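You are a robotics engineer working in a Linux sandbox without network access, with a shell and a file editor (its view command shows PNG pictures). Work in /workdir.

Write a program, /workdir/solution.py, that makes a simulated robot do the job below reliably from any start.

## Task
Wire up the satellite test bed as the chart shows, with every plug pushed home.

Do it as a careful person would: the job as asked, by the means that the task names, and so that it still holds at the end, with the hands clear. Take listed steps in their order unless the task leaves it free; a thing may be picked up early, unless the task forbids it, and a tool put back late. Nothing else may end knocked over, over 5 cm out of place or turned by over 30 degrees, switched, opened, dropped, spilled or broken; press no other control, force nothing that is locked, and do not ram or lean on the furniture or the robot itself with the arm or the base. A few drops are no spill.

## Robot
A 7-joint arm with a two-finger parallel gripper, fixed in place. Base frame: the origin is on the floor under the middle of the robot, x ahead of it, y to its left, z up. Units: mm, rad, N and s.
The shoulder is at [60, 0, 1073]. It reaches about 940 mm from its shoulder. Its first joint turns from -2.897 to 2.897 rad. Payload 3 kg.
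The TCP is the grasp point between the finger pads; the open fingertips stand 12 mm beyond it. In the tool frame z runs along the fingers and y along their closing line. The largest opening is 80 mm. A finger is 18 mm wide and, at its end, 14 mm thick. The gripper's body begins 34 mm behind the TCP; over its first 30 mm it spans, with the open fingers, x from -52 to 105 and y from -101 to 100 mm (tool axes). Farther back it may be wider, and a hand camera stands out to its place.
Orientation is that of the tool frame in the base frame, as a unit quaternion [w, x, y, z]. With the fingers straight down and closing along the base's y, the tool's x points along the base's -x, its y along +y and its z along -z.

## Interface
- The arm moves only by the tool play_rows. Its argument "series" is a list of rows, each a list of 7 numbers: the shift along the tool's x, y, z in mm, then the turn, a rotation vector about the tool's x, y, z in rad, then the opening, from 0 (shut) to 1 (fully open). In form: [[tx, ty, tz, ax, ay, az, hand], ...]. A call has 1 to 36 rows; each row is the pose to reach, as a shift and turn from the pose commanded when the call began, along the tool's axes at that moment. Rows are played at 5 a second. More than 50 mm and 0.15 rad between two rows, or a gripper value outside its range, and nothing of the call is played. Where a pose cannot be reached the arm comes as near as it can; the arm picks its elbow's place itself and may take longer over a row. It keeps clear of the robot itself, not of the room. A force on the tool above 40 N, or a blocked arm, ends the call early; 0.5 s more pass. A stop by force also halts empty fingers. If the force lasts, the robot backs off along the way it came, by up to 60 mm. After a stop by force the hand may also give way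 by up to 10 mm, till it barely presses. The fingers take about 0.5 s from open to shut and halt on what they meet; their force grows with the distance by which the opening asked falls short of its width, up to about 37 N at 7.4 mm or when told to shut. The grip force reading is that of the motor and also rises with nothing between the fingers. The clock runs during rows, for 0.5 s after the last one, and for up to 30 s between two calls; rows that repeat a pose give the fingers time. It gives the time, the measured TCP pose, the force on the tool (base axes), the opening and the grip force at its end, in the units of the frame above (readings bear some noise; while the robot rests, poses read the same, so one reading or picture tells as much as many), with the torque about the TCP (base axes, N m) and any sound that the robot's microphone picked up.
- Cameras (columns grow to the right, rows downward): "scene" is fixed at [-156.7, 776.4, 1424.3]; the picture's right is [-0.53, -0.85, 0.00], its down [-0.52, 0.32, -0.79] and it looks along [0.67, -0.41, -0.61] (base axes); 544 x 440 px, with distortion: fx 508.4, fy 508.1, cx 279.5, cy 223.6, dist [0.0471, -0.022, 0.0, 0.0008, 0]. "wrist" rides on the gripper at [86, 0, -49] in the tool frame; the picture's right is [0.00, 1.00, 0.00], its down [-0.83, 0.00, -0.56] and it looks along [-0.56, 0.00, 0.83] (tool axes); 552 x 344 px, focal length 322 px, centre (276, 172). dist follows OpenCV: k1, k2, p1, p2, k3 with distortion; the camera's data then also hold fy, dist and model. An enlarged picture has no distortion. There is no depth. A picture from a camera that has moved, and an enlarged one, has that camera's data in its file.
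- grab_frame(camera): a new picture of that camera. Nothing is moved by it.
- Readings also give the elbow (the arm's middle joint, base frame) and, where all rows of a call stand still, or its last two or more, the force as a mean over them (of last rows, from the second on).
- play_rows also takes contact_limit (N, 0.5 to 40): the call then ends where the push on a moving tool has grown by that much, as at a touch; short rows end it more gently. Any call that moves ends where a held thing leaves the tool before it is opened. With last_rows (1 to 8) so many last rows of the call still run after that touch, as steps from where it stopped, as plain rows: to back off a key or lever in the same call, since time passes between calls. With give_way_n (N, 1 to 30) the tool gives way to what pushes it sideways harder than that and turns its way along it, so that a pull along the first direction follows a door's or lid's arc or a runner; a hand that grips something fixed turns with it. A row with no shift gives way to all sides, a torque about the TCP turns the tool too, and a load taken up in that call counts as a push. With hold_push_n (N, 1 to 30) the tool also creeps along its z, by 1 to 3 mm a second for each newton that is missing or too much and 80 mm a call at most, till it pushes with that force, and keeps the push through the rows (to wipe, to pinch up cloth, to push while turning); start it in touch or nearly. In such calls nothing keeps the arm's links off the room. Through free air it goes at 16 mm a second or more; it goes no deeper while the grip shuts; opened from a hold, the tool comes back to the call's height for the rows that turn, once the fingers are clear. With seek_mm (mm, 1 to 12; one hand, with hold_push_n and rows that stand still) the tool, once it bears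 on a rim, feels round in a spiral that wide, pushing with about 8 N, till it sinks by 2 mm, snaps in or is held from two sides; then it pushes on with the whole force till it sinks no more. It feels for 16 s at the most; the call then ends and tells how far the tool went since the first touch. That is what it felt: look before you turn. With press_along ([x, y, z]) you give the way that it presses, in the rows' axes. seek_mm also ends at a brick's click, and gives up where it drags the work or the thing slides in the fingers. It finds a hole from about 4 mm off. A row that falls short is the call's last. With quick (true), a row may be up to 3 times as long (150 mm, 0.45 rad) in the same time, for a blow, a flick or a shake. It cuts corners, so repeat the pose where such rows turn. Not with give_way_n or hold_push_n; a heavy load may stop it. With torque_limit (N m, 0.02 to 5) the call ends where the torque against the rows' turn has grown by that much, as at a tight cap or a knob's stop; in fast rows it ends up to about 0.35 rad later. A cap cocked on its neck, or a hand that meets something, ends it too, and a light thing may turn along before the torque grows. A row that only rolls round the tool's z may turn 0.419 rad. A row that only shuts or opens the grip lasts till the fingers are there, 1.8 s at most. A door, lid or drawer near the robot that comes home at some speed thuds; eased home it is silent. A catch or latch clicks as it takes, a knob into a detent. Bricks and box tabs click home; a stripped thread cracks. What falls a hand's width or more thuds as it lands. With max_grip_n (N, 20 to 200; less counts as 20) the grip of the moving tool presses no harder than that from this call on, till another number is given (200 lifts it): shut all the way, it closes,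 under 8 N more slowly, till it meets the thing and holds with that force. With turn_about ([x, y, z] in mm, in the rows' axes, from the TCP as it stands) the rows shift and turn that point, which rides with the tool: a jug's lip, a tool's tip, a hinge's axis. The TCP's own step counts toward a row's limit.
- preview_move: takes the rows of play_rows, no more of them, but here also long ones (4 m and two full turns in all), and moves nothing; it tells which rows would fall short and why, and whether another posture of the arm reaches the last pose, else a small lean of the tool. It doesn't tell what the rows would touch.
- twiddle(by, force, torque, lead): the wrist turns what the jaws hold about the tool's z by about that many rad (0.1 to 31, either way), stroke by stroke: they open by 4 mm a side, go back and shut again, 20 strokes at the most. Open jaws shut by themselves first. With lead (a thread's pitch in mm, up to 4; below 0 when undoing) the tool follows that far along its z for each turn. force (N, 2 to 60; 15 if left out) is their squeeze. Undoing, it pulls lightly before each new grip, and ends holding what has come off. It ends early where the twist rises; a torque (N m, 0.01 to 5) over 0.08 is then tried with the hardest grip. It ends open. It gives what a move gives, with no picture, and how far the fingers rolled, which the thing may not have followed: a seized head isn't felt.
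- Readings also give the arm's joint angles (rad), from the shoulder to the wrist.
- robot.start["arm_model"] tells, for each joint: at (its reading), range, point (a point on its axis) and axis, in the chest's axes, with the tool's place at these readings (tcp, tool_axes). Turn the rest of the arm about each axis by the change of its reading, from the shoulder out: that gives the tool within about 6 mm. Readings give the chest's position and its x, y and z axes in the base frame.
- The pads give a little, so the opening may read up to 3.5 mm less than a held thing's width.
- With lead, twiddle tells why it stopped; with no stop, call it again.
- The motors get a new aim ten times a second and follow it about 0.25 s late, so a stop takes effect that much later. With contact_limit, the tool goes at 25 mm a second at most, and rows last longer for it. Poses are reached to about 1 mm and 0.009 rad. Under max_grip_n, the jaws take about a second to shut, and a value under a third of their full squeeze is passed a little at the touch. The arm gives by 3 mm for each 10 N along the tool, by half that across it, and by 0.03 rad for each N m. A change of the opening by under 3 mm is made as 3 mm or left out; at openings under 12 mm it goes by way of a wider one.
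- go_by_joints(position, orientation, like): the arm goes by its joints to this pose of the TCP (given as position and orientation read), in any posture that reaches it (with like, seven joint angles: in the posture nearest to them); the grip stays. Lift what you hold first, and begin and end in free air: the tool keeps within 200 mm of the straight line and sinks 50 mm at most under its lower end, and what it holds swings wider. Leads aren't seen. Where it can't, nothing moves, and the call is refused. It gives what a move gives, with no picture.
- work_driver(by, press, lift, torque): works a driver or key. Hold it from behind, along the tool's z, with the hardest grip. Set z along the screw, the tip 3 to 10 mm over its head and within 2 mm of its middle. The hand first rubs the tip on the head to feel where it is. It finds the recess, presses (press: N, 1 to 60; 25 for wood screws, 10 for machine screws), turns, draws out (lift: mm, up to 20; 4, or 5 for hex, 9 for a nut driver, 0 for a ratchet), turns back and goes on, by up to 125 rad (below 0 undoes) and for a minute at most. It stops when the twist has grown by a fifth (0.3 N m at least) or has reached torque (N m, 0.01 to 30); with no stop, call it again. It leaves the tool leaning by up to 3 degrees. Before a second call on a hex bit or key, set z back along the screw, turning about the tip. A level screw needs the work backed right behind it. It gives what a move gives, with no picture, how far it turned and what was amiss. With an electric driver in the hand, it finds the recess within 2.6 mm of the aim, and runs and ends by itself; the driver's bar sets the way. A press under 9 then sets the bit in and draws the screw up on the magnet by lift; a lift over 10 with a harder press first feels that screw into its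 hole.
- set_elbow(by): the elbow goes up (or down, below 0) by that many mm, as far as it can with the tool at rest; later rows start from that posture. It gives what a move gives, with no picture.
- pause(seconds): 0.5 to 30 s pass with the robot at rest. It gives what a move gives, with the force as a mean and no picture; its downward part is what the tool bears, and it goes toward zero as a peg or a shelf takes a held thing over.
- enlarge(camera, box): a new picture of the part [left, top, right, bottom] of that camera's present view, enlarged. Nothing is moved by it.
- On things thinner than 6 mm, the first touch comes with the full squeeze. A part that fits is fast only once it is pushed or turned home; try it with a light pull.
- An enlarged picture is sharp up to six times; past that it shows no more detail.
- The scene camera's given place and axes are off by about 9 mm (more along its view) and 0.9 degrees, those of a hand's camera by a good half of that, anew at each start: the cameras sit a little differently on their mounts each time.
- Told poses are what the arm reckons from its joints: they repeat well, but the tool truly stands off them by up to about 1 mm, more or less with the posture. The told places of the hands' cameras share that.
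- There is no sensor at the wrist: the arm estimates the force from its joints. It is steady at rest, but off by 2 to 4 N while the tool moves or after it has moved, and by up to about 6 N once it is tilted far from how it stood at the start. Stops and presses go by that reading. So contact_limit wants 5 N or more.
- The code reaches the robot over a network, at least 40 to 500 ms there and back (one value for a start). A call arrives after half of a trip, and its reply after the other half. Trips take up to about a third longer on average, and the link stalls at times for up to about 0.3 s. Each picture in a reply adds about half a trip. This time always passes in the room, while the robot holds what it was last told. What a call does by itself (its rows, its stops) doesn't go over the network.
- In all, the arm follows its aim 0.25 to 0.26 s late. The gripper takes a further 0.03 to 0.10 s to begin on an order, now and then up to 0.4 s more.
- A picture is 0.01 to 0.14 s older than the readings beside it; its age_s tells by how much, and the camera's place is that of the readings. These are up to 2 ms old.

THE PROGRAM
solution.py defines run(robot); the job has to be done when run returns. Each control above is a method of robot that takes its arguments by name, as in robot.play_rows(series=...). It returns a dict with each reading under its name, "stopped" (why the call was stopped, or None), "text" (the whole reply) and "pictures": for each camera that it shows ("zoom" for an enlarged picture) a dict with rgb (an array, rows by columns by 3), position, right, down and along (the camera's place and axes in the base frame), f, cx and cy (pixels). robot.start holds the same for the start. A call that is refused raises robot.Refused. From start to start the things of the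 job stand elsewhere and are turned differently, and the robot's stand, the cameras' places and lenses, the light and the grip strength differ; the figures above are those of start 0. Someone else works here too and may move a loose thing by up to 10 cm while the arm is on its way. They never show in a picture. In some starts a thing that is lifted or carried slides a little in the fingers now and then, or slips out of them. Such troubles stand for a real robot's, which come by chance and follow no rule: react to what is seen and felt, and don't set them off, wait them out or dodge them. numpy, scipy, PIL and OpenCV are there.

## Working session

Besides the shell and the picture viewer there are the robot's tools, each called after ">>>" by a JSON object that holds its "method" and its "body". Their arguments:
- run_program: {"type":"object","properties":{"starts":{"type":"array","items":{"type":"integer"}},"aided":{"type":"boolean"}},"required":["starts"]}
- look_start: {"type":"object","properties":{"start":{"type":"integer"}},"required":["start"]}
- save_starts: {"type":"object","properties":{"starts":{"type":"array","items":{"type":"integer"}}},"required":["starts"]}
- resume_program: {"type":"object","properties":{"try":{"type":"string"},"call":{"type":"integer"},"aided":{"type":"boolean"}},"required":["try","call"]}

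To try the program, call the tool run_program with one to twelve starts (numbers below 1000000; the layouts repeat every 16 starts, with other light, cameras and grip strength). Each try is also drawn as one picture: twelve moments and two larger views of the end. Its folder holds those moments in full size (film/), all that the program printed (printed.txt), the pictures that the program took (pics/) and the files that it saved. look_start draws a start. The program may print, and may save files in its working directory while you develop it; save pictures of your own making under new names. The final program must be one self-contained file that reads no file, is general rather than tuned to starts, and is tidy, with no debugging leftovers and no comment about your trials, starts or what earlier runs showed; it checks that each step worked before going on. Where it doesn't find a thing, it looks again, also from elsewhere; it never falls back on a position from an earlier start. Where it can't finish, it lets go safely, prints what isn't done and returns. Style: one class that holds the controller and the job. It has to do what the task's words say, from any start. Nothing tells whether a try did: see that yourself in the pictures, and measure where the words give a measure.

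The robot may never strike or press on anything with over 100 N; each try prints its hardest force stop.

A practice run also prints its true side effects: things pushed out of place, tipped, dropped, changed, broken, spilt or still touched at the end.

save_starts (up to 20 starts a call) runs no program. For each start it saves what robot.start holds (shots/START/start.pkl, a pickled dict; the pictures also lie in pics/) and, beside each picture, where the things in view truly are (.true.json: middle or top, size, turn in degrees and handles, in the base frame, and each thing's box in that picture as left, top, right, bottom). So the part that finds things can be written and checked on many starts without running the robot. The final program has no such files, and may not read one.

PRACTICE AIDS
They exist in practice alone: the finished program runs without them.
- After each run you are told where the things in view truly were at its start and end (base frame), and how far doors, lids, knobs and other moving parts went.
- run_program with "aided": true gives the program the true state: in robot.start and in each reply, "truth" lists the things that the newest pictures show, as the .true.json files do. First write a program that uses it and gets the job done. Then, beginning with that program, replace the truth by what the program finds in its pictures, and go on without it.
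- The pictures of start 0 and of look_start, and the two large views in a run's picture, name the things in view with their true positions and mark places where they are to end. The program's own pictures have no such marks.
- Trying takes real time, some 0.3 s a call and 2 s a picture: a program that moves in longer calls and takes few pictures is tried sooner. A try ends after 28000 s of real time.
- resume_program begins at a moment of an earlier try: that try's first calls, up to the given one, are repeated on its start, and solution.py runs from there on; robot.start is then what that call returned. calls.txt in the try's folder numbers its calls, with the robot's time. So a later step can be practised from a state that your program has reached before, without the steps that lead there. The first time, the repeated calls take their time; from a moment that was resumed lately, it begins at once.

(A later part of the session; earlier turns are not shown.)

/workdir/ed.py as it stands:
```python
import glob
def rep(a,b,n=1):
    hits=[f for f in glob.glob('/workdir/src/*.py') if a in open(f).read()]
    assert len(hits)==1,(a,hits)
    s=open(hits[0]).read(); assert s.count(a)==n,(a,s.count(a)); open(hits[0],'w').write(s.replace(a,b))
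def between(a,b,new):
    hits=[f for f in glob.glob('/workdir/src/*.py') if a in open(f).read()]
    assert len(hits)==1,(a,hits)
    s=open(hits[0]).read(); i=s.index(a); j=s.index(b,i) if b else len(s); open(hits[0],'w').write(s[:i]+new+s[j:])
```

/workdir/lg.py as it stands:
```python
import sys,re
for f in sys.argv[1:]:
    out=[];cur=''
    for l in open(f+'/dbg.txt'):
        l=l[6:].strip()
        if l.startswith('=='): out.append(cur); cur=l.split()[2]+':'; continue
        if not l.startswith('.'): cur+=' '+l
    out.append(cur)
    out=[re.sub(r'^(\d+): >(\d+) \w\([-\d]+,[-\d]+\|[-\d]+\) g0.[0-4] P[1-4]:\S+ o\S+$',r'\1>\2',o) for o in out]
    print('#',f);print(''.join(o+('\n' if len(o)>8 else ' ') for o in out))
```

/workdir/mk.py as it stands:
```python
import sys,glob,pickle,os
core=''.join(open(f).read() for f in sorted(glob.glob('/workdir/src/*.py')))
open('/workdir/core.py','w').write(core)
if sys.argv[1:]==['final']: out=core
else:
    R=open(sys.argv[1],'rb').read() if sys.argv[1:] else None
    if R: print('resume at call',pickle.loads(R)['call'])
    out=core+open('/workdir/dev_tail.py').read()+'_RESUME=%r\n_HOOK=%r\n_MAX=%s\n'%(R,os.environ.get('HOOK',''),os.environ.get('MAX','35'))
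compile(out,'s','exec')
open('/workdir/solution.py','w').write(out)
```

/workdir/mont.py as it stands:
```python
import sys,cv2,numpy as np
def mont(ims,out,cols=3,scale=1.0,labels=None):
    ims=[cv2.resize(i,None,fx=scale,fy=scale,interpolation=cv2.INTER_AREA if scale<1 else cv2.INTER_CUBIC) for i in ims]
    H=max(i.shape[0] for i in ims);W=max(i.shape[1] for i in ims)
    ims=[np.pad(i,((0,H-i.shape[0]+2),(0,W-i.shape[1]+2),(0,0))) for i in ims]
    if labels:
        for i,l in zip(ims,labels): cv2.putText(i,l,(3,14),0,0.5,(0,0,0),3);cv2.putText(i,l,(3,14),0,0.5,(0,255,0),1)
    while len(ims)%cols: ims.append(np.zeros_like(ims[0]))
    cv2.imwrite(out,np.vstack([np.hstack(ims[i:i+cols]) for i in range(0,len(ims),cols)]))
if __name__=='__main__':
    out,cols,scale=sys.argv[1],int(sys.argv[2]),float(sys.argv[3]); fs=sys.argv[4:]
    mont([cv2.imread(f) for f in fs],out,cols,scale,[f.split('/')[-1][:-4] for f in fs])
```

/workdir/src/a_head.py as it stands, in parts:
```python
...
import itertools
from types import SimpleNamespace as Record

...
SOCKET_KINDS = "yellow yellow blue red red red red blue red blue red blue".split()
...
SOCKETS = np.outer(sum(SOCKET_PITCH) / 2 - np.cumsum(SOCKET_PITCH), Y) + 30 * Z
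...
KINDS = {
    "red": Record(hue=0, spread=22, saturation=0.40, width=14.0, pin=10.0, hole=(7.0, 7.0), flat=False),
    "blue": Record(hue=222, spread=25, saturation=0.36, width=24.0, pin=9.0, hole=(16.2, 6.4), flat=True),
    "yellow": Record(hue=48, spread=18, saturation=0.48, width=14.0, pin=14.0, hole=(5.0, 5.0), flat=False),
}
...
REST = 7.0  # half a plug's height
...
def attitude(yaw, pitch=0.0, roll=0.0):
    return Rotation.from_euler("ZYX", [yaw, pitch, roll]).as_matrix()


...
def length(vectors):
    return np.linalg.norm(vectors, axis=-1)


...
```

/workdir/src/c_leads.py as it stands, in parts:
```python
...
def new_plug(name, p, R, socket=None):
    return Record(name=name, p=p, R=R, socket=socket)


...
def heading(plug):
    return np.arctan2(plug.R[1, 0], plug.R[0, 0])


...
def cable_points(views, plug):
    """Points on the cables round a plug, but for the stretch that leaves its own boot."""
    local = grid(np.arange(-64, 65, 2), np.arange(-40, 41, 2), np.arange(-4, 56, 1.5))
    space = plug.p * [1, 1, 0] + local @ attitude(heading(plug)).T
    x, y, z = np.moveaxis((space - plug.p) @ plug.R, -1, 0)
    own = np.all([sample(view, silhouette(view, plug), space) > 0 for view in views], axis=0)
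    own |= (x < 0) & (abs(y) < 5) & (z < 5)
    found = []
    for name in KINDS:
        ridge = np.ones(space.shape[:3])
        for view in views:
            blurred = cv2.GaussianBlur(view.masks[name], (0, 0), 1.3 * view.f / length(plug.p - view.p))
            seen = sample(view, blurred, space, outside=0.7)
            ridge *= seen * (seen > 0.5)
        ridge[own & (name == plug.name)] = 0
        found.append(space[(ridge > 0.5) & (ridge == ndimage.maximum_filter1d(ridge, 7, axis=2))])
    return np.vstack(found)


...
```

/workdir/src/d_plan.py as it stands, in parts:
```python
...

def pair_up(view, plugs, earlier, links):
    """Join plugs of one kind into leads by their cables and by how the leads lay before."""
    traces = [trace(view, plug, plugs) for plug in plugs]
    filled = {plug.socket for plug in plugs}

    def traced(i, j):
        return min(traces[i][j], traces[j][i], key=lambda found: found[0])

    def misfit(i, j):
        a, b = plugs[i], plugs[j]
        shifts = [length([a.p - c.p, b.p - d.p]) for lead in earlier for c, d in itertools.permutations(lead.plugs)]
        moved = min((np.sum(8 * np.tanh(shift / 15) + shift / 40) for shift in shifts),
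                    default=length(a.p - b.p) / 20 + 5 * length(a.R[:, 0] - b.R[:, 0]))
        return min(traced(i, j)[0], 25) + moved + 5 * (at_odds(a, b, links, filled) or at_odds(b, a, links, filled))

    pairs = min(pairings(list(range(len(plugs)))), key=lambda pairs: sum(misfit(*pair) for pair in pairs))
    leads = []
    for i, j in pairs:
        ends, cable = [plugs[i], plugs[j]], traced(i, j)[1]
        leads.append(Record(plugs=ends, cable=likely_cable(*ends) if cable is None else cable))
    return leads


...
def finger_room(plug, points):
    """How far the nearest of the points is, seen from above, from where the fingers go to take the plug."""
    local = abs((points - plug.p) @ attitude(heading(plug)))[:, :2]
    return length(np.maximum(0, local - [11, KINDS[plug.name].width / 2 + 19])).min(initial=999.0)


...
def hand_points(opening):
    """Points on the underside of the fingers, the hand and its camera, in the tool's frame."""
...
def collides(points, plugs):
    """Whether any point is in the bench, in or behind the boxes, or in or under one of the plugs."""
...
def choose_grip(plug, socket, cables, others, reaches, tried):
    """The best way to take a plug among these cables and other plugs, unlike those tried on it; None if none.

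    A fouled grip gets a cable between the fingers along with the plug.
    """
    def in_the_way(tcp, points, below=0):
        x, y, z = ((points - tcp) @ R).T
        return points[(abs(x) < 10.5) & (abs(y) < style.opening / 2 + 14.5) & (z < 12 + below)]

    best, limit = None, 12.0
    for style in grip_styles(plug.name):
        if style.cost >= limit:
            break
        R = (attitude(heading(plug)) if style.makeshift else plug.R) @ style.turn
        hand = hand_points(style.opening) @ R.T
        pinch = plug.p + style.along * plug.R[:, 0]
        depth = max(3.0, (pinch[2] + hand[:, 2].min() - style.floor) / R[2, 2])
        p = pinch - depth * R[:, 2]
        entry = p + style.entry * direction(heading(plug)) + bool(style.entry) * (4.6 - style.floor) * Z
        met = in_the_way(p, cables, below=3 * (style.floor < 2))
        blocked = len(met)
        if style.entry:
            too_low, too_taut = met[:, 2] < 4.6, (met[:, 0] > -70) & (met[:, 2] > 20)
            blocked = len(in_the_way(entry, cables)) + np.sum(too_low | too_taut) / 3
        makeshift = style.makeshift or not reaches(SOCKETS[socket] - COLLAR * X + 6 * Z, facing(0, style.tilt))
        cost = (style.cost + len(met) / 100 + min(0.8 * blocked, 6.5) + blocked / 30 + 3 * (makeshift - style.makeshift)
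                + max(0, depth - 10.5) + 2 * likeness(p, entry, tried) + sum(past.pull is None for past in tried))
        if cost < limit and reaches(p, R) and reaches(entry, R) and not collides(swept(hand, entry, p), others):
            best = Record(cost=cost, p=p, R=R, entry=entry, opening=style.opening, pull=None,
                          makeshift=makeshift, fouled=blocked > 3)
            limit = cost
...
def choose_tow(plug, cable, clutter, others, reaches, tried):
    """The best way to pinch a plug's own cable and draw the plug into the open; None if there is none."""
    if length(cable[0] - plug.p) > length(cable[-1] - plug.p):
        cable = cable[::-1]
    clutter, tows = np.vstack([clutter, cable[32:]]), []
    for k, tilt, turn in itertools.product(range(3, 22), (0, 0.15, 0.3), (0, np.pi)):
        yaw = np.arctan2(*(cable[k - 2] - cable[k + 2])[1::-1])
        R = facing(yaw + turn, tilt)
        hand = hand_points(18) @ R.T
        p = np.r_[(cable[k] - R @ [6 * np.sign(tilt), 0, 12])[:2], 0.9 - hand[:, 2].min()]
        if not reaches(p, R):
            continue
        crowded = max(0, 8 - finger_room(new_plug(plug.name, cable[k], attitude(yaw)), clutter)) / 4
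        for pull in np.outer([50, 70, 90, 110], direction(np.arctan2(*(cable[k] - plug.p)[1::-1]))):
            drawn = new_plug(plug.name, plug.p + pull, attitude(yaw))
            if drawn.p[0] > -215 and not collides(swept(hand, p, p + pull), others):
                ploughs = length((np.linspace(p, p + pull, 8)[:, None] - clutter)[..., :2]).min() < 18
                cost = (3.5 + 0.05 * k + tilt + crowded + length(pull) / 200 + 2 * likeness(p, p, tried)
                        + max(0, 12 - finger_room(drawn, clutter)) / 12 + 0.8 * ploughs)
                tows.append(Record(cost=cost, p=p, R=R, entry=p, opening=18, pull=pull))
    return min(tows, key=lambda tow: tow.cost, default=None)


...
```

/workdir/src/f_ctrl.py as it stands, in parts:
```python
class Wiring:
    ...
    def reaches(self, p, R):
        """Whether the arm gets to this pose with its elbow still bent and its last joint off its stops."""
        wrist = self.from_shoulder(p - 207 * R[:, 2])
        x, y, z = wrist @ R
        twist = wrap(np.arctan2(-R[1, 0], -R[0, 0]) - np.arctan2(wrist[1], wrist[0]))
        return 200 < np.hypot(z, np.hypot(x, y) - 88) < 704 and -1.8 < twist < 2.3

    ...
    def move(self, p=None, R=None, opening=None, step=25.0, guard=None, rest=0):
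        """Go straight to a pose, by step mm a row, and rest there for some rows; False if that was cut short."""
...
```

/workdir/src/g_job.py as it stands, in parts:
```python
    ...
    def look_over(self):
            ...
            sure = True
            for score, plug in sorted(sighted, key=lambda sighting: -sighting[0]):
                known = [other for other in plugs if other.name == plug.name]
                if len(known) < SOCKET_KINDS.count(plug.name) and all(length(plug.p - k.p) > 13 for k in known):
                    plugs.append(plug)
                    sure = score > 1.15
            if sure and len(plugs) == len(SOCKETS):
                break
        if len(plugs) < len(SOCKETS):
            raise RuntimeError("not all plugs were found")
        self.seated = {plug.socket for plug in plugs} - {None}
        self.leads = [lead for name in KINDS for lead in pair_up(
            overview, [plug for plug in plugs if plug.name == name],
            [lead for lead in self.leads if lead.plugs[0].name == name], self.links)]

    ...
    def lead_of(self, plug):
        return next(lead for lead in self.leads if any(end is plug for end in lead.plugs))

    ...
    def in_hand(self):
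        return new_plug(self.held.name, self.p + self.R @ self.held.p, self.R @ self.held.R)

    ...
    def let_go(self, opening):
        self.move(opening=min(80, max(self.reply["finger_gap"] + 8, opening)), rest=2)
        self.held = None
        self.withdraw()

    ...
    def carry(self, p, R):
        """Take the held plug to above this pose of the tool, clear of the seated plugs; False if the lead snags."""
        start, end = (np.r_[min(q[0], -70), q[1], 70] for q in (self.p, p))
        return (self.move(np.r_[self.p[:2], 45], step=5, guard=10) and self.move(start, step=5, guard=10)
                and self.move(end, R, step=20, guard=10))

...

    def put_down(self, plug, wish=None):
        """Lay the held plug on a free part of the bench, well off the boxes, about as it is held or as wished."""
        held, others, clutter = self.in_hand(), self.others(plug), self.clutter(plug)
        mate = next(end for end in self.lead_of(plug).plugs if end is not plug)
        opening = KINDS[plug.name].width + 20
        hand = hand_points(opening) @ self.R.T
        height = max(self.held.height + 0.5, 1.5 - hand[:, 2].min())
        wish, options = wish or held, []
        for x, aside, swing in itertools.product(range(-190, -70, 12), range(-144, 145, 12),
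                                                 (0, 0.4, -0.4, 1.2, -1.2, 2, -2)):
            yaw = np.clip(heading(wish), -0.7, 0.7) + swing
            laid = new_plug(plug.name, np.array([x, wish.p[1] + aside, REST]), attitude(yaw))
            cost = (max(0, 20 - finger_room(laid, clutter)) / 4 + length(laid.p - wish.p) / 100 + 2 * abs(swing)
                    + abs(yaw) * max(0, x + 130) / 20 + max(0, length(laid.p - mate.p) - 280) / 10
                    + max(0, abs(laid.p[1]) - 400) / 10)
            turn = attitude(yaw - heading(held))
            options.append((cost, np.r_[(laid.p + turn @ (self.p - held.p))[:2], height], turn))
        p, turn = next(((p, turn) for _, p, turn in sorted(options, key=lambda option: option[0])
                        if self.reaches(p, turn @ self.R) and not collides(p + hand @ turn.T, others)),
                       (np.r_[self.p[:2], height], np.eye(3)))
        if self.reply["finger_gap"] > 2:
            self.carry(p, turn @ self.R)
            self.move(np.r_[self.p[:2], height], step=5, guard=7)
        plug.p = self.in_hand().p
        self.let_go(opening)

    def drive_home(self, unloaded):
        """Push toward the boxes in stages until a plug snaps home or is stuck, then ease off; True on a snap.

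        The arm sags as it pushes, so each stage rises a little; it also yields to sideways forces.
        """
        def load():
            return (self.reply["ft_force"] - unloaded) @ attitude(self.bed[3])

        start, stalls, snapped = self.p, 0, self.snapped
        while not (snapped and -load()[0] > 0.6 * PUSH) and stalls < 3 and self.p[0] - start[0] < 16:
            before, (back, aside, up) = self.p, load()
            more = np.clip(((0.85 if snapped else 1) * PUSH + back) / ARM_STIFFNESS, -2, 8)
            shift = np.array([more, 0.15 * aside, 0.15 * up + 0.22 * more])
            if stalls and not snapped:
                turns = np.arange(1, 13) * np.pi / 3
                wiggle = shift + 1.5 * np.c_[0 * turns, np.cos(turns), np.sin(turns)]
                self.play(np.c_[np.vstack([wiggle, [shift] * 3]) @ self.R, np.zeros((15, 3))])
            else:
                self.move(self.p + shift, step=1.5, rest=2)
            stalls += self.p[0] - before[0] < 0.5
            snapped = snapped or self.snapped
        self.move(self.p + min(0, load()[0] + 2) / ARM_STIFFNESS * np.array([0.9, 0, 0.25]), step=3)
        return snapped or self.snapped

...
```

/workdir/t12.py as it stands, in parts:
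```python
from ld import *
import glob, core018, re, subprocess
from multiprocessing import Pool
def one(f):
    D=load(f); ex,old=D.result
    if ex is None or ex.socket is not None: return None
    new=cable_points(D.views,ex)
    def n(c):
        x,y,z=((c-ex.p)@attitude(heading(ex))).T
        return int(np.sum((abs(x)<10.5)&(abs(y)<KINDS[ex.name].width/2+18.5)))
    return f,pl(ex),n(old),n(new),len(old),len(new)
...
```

```bash
cd /workdir && python - <<'E'
from ed import *
rep('''        found.append(space[(ridge > 0.5) & (ridge == ndimage.maximum_filter1d(ridge, 7, axis=2))])
''','''        found.append(space[(ridge > 0.5) & (ridge == ndimage.maximum_filter1d(ridge, 7, axis=2)) & (space[..., 2] > 0)])
''')
rep('''    best, limit = None, 12.0
''','''    along, aside, _ = ((cables - plug.p) @ attitude(heading(plug))).T
    over_plug = (abs(along) < 26) & (abs(aside) < KINDS[plug.name].width / 2 + 4)
    lengthwise = 2 * len(np.unique(np.round(along[over_plug] / 2))) > 26
    best, limit = None, 12.0
''')
rep('''        if style.entry:
            too_low''','''        if style.entry and not lengthwise:
            too_low''')
rep('''    A fouled grip gets a cable between the fingers along with the plug.
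''','''    A fouled grip gets a cable between the fingers along with the plug; one that lies lengthwise can't be pushed off.
''')
rep('''max(0, 12 - finger_room(drawn, clutter)) / 12 + 0.8''','''max(0, 12 - finger_room(drawn, clutter)) / 5 + 0.8''')
between('''    def put_down(self, plug, wish=None):''','''    def drive_home(''','''    def free_places(self, plug, wish, opening):
        """Poses of the tool, well apart, that lay the held plug off the boxes and the leads and near the wish."""
        held, others, clutter = self.in_hand(), self.others(plug), self.clutter(plug)
        mate = next(end for end in self.lead_of(plug).plugs if end is not plug)
        height = max(self.held.height + 0.5, 1.5 - (hand_points(opening) @ self.R[2]).min())
        options, places = [], []
        for x, aside, swing in itertools.product(range(-190, -70, 12), range(-144, 145, 12),
                                                 (0, 0.4, -0.4, 1.2, -1.2, 2, -2)):
            yaw = np.clip(heading(wish), -0.7, 0.7) + swing
            laid = new_plug(plug.name, np.array([x, wish.p[1] + aside, REST]), attitude(yaw))
            cost = (max(0, 20 - finger_room(laid, clutter)) / 4 + length(laid.p - wish.p) / 100 + 2 * abs(swing)
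                    + abs(yaw) * max(0, x + 130) / 20 + max(0, length(laid.p - mate.p) - 280) / 10
                    + max(0, abs(laid.p[1]) - 400) / 10)
            turn = attitude(yaw - heading(held))
            options.append((cost, np.r_[(laid.p + turn @ (self.p - held.p))[:2], height], turn @ self.R))
        for _, p, R in sorted(options, key=lambda option: option[0]):
            if (len(places) < 3 and all(length(p - other) > 50 for other, _ in places) and self.reaches(p, R)
                    and not collides(p + hand_points(opening) @ R.T, others)):
                places.append((p, R))
        return places or [(np.r_[self.p[:2], height], self.R)]

    def put_down(self, plug, wish=None):
        """Lay the held plug on the bench; where it comes to rest on something else, try another place."""
        opening = KINDS[plug.name].width + 20
        for p, R in self.free_places(plug, wish or self.in_hand(), opening):
            if self.reply["finger_gap"] < 2:
                break
            self.carry(p, R)
            self.move(np.r_[self.p[:2], p[2]], step=5, guard=7)
            if self.p[2] < p[2] + 8:
                break
        plug.p = self.in_hand().p
        self.let_go(opening)

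''')
rep('''        if len(plugs) < len(SOCKETS):
            raise RuntimeError("not all plugs were found")
''','''        plugs += covered_plugs(plugs)
''')
rep('''def pair_up(''','''def covered_plugs(found):
    """Stand-ins for plugs that no view showed: under the lying plug that was seen worst, of their kind if any."""
    lying = [plug for plug in found if plug.socket is None][::-1]
    missing = list((Counter(SOCKET_KINDS) - Counter(plug.name for plug in found)).elements())
    if len(missing) > min(2, len(lying)):
        raise RuntimeError("not all plugs were found")
    covers = [min(lying, key=lambda plug: plug.name != name) for name in missing]
    return [new_plug(name, plug.p, plug.R) for name, plug in zip(missing, covers)]


def pair_up(''')
rep('''from types import SimpleNamespace as Record''','''from collections import Counter
from types import SimpleNamespace as Record''')
E
awk 'length>120' src/*.py; python mk.py; python t12.py "runs/016_start29" "runs/018_start45" "runs/018_start26" runs/021_start61;  MAX=8 python mk.py runs/021_start49/14_state.pkl
```

```text
66
runs/016_start29/06_insp.pkl y(-89,280,8.0|-16,3.2,0.0) 0 32 60 114
runs/016_start29/15_insp.pkl r(-200,-133,7.3|67,0.0,0.0) 4 5 51 53
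runs/016_start29/16_insp.pkl y(-90,279,8.3|-12,5.0,0.0) 0 23 53 99
runs/018_start26/14_insp.pkl r(-138,-98,6.3|44,0.0,0.0) 8 27 152 191
runs/018_start45/12_insp.pkl r(-139,-76,6.5|62,0.0,0.0) 0 20 112 142
runs/018_start45/13_insp.pkl r(-124,-53,7.3|36,0.0,0.0) 3 23 150 170
runs/018_start45/15_insp.pkl r(-57,-18,8.2|47,5.4,-0.0) 15 48 229 270
runs/018_start45/16_insp.pkl r(-72,-32,8.1|42,5.0,0.0) 40 59 284 305
runs/021_start61/13_insp.pkl r(-125,-52,7.1|75,0.0,0.0) 33 17 202 180
runs/021_start61/20_insp.pkl r(-173,-92,6.8|63,0.0,0.0) 45 38 132 119
resume at call 461
```

>>> {"method": "resume_program", "body": {"try": "021_start49", "call": 461}}

```text
start 49: the program ran to its end; ended at 1088 s after 183 calls; force stops 0; side effects: none; picture: runs/022_start49/film.png
truly, at the start (base frame, mm): yellow coax lead middle [248.0, 579.0, 743.0]; yellow coax plug middle [328.0, 673.0, 747.0], turned -54.0 degrees; yellow coax plug middle [363.0, 625.0, 747.0], turned -54.0 degrees; red power lead middle [146.0, 654.0, 743.0]; red power plug middle [236.0, 735.0, 747.0], turned -63.0 degrees; red power plug middle [264.0, 681.0, 747.0], turned -63.0 degrees; red power lead middle [512.0, 339.0, 743.0]; red power plug middle [545.0, 456.0, 747.0], turned -30.0 degrees; red power plug middle [597.0, 426.0, 747.0], turned -30.0 degrees; red power lead middle [564.0, 235.0, 744.0]; red power plug middle [592.0, 353.0, 747.0], turned -27.0 degrees; red power plug middle [644.0, 326.0, 747.0], turned -28.0 degrees; blue data lead middle [329.0, 419.0, 743.0]; blue data plug middle [404.0, 515.0, 747.0], turned -52.0 degrees; blue data plug middle [440.0, 467.0, 747.0], turned -52.0 degrees; blue data lead middle [634.0, 175.0, 744.0]
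truly, at the end (base frame, mm): yellow coax lead middle [232.0, 665.0, 754.0]; yellow coax plug middle [292.0, 773.0, 770.0], turned -45.0 degrees; yellow coax plug middle [345.0, 720.0, 770.0], turned -45.0 degrees; red power lead middle [364.0, 534.0, 752.0]; red power plug middle [414.0, 647.0, 770.0], turned -45.0 degrees; red power plug middle [474.0, 587.0, 770.0], turned -45.0 degrees; red power lead middle [565.0, 358.0, 753.0]; red power plug middle [545.0, 516.0, 770.0], turned -44.0 degrees; red power plug middle [732.0, 329.0, 770.0], turned -46.0 degrees; red power lead middle [549.0, 392.0, 756.0]; red power plug middle [510.0, 552.0, 770.0], turned -44.0 degrees; red power plug middle [641.0, 421.0, 770.0], turned -44.0 degrees; blue data lead middle [432.0, 510.0, 758.0]; blue data plug middle [379.0, 683.0, 770.0], turned -44.0 degrees; blue data plug middle [604.0, 457.0, 770.0], turned -46.0 degrees; blue data lead middle [640.0, 290.0, 755.0]
The test bed is wired as the chart shows, with every plug home.
```

```bash
cd /workdir && python lg.py runs/022_* | cut -c1-300; python mont.py v/a.png 1 0.8 runs/022_*/0[1-4]_insp.png; MAX=3 python mk.py runs/021_start49/13_state.pkl
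```

```text
# runs/022_start49
 1: VIEWS 6 >9 b(-124,-329,19.0|-77,-9,4) g3.7MAKESHIFT[-3 0 3]e0 ! in put_down to [-157 -290 14] at [-156 -290 16] guard PUT_DOWN
2: >9 b(-113,-339|-69) g1.4[6 0 7]e0 P4:-0.0 o-0.3
3: >11 b(-162,-286,9.2|-112,8,0) g0.0 P3:0.4 o-0.6
4: o0.0 o0.1 o-0.3 o-0.3 o-0.2 o-0.2 o-0.4 o-0.1 o-0.2 o-0.3 o-0.2 o-0.3 END real 2110 3-4 5-8 6-10 2-7 9-11 0-1 j [-0.1 0.8 -0.6 0.3 -0.4] [0.5 2.3 0.3 2.0 1.3]

resume at call 436
```

View /workdir/v/a.png

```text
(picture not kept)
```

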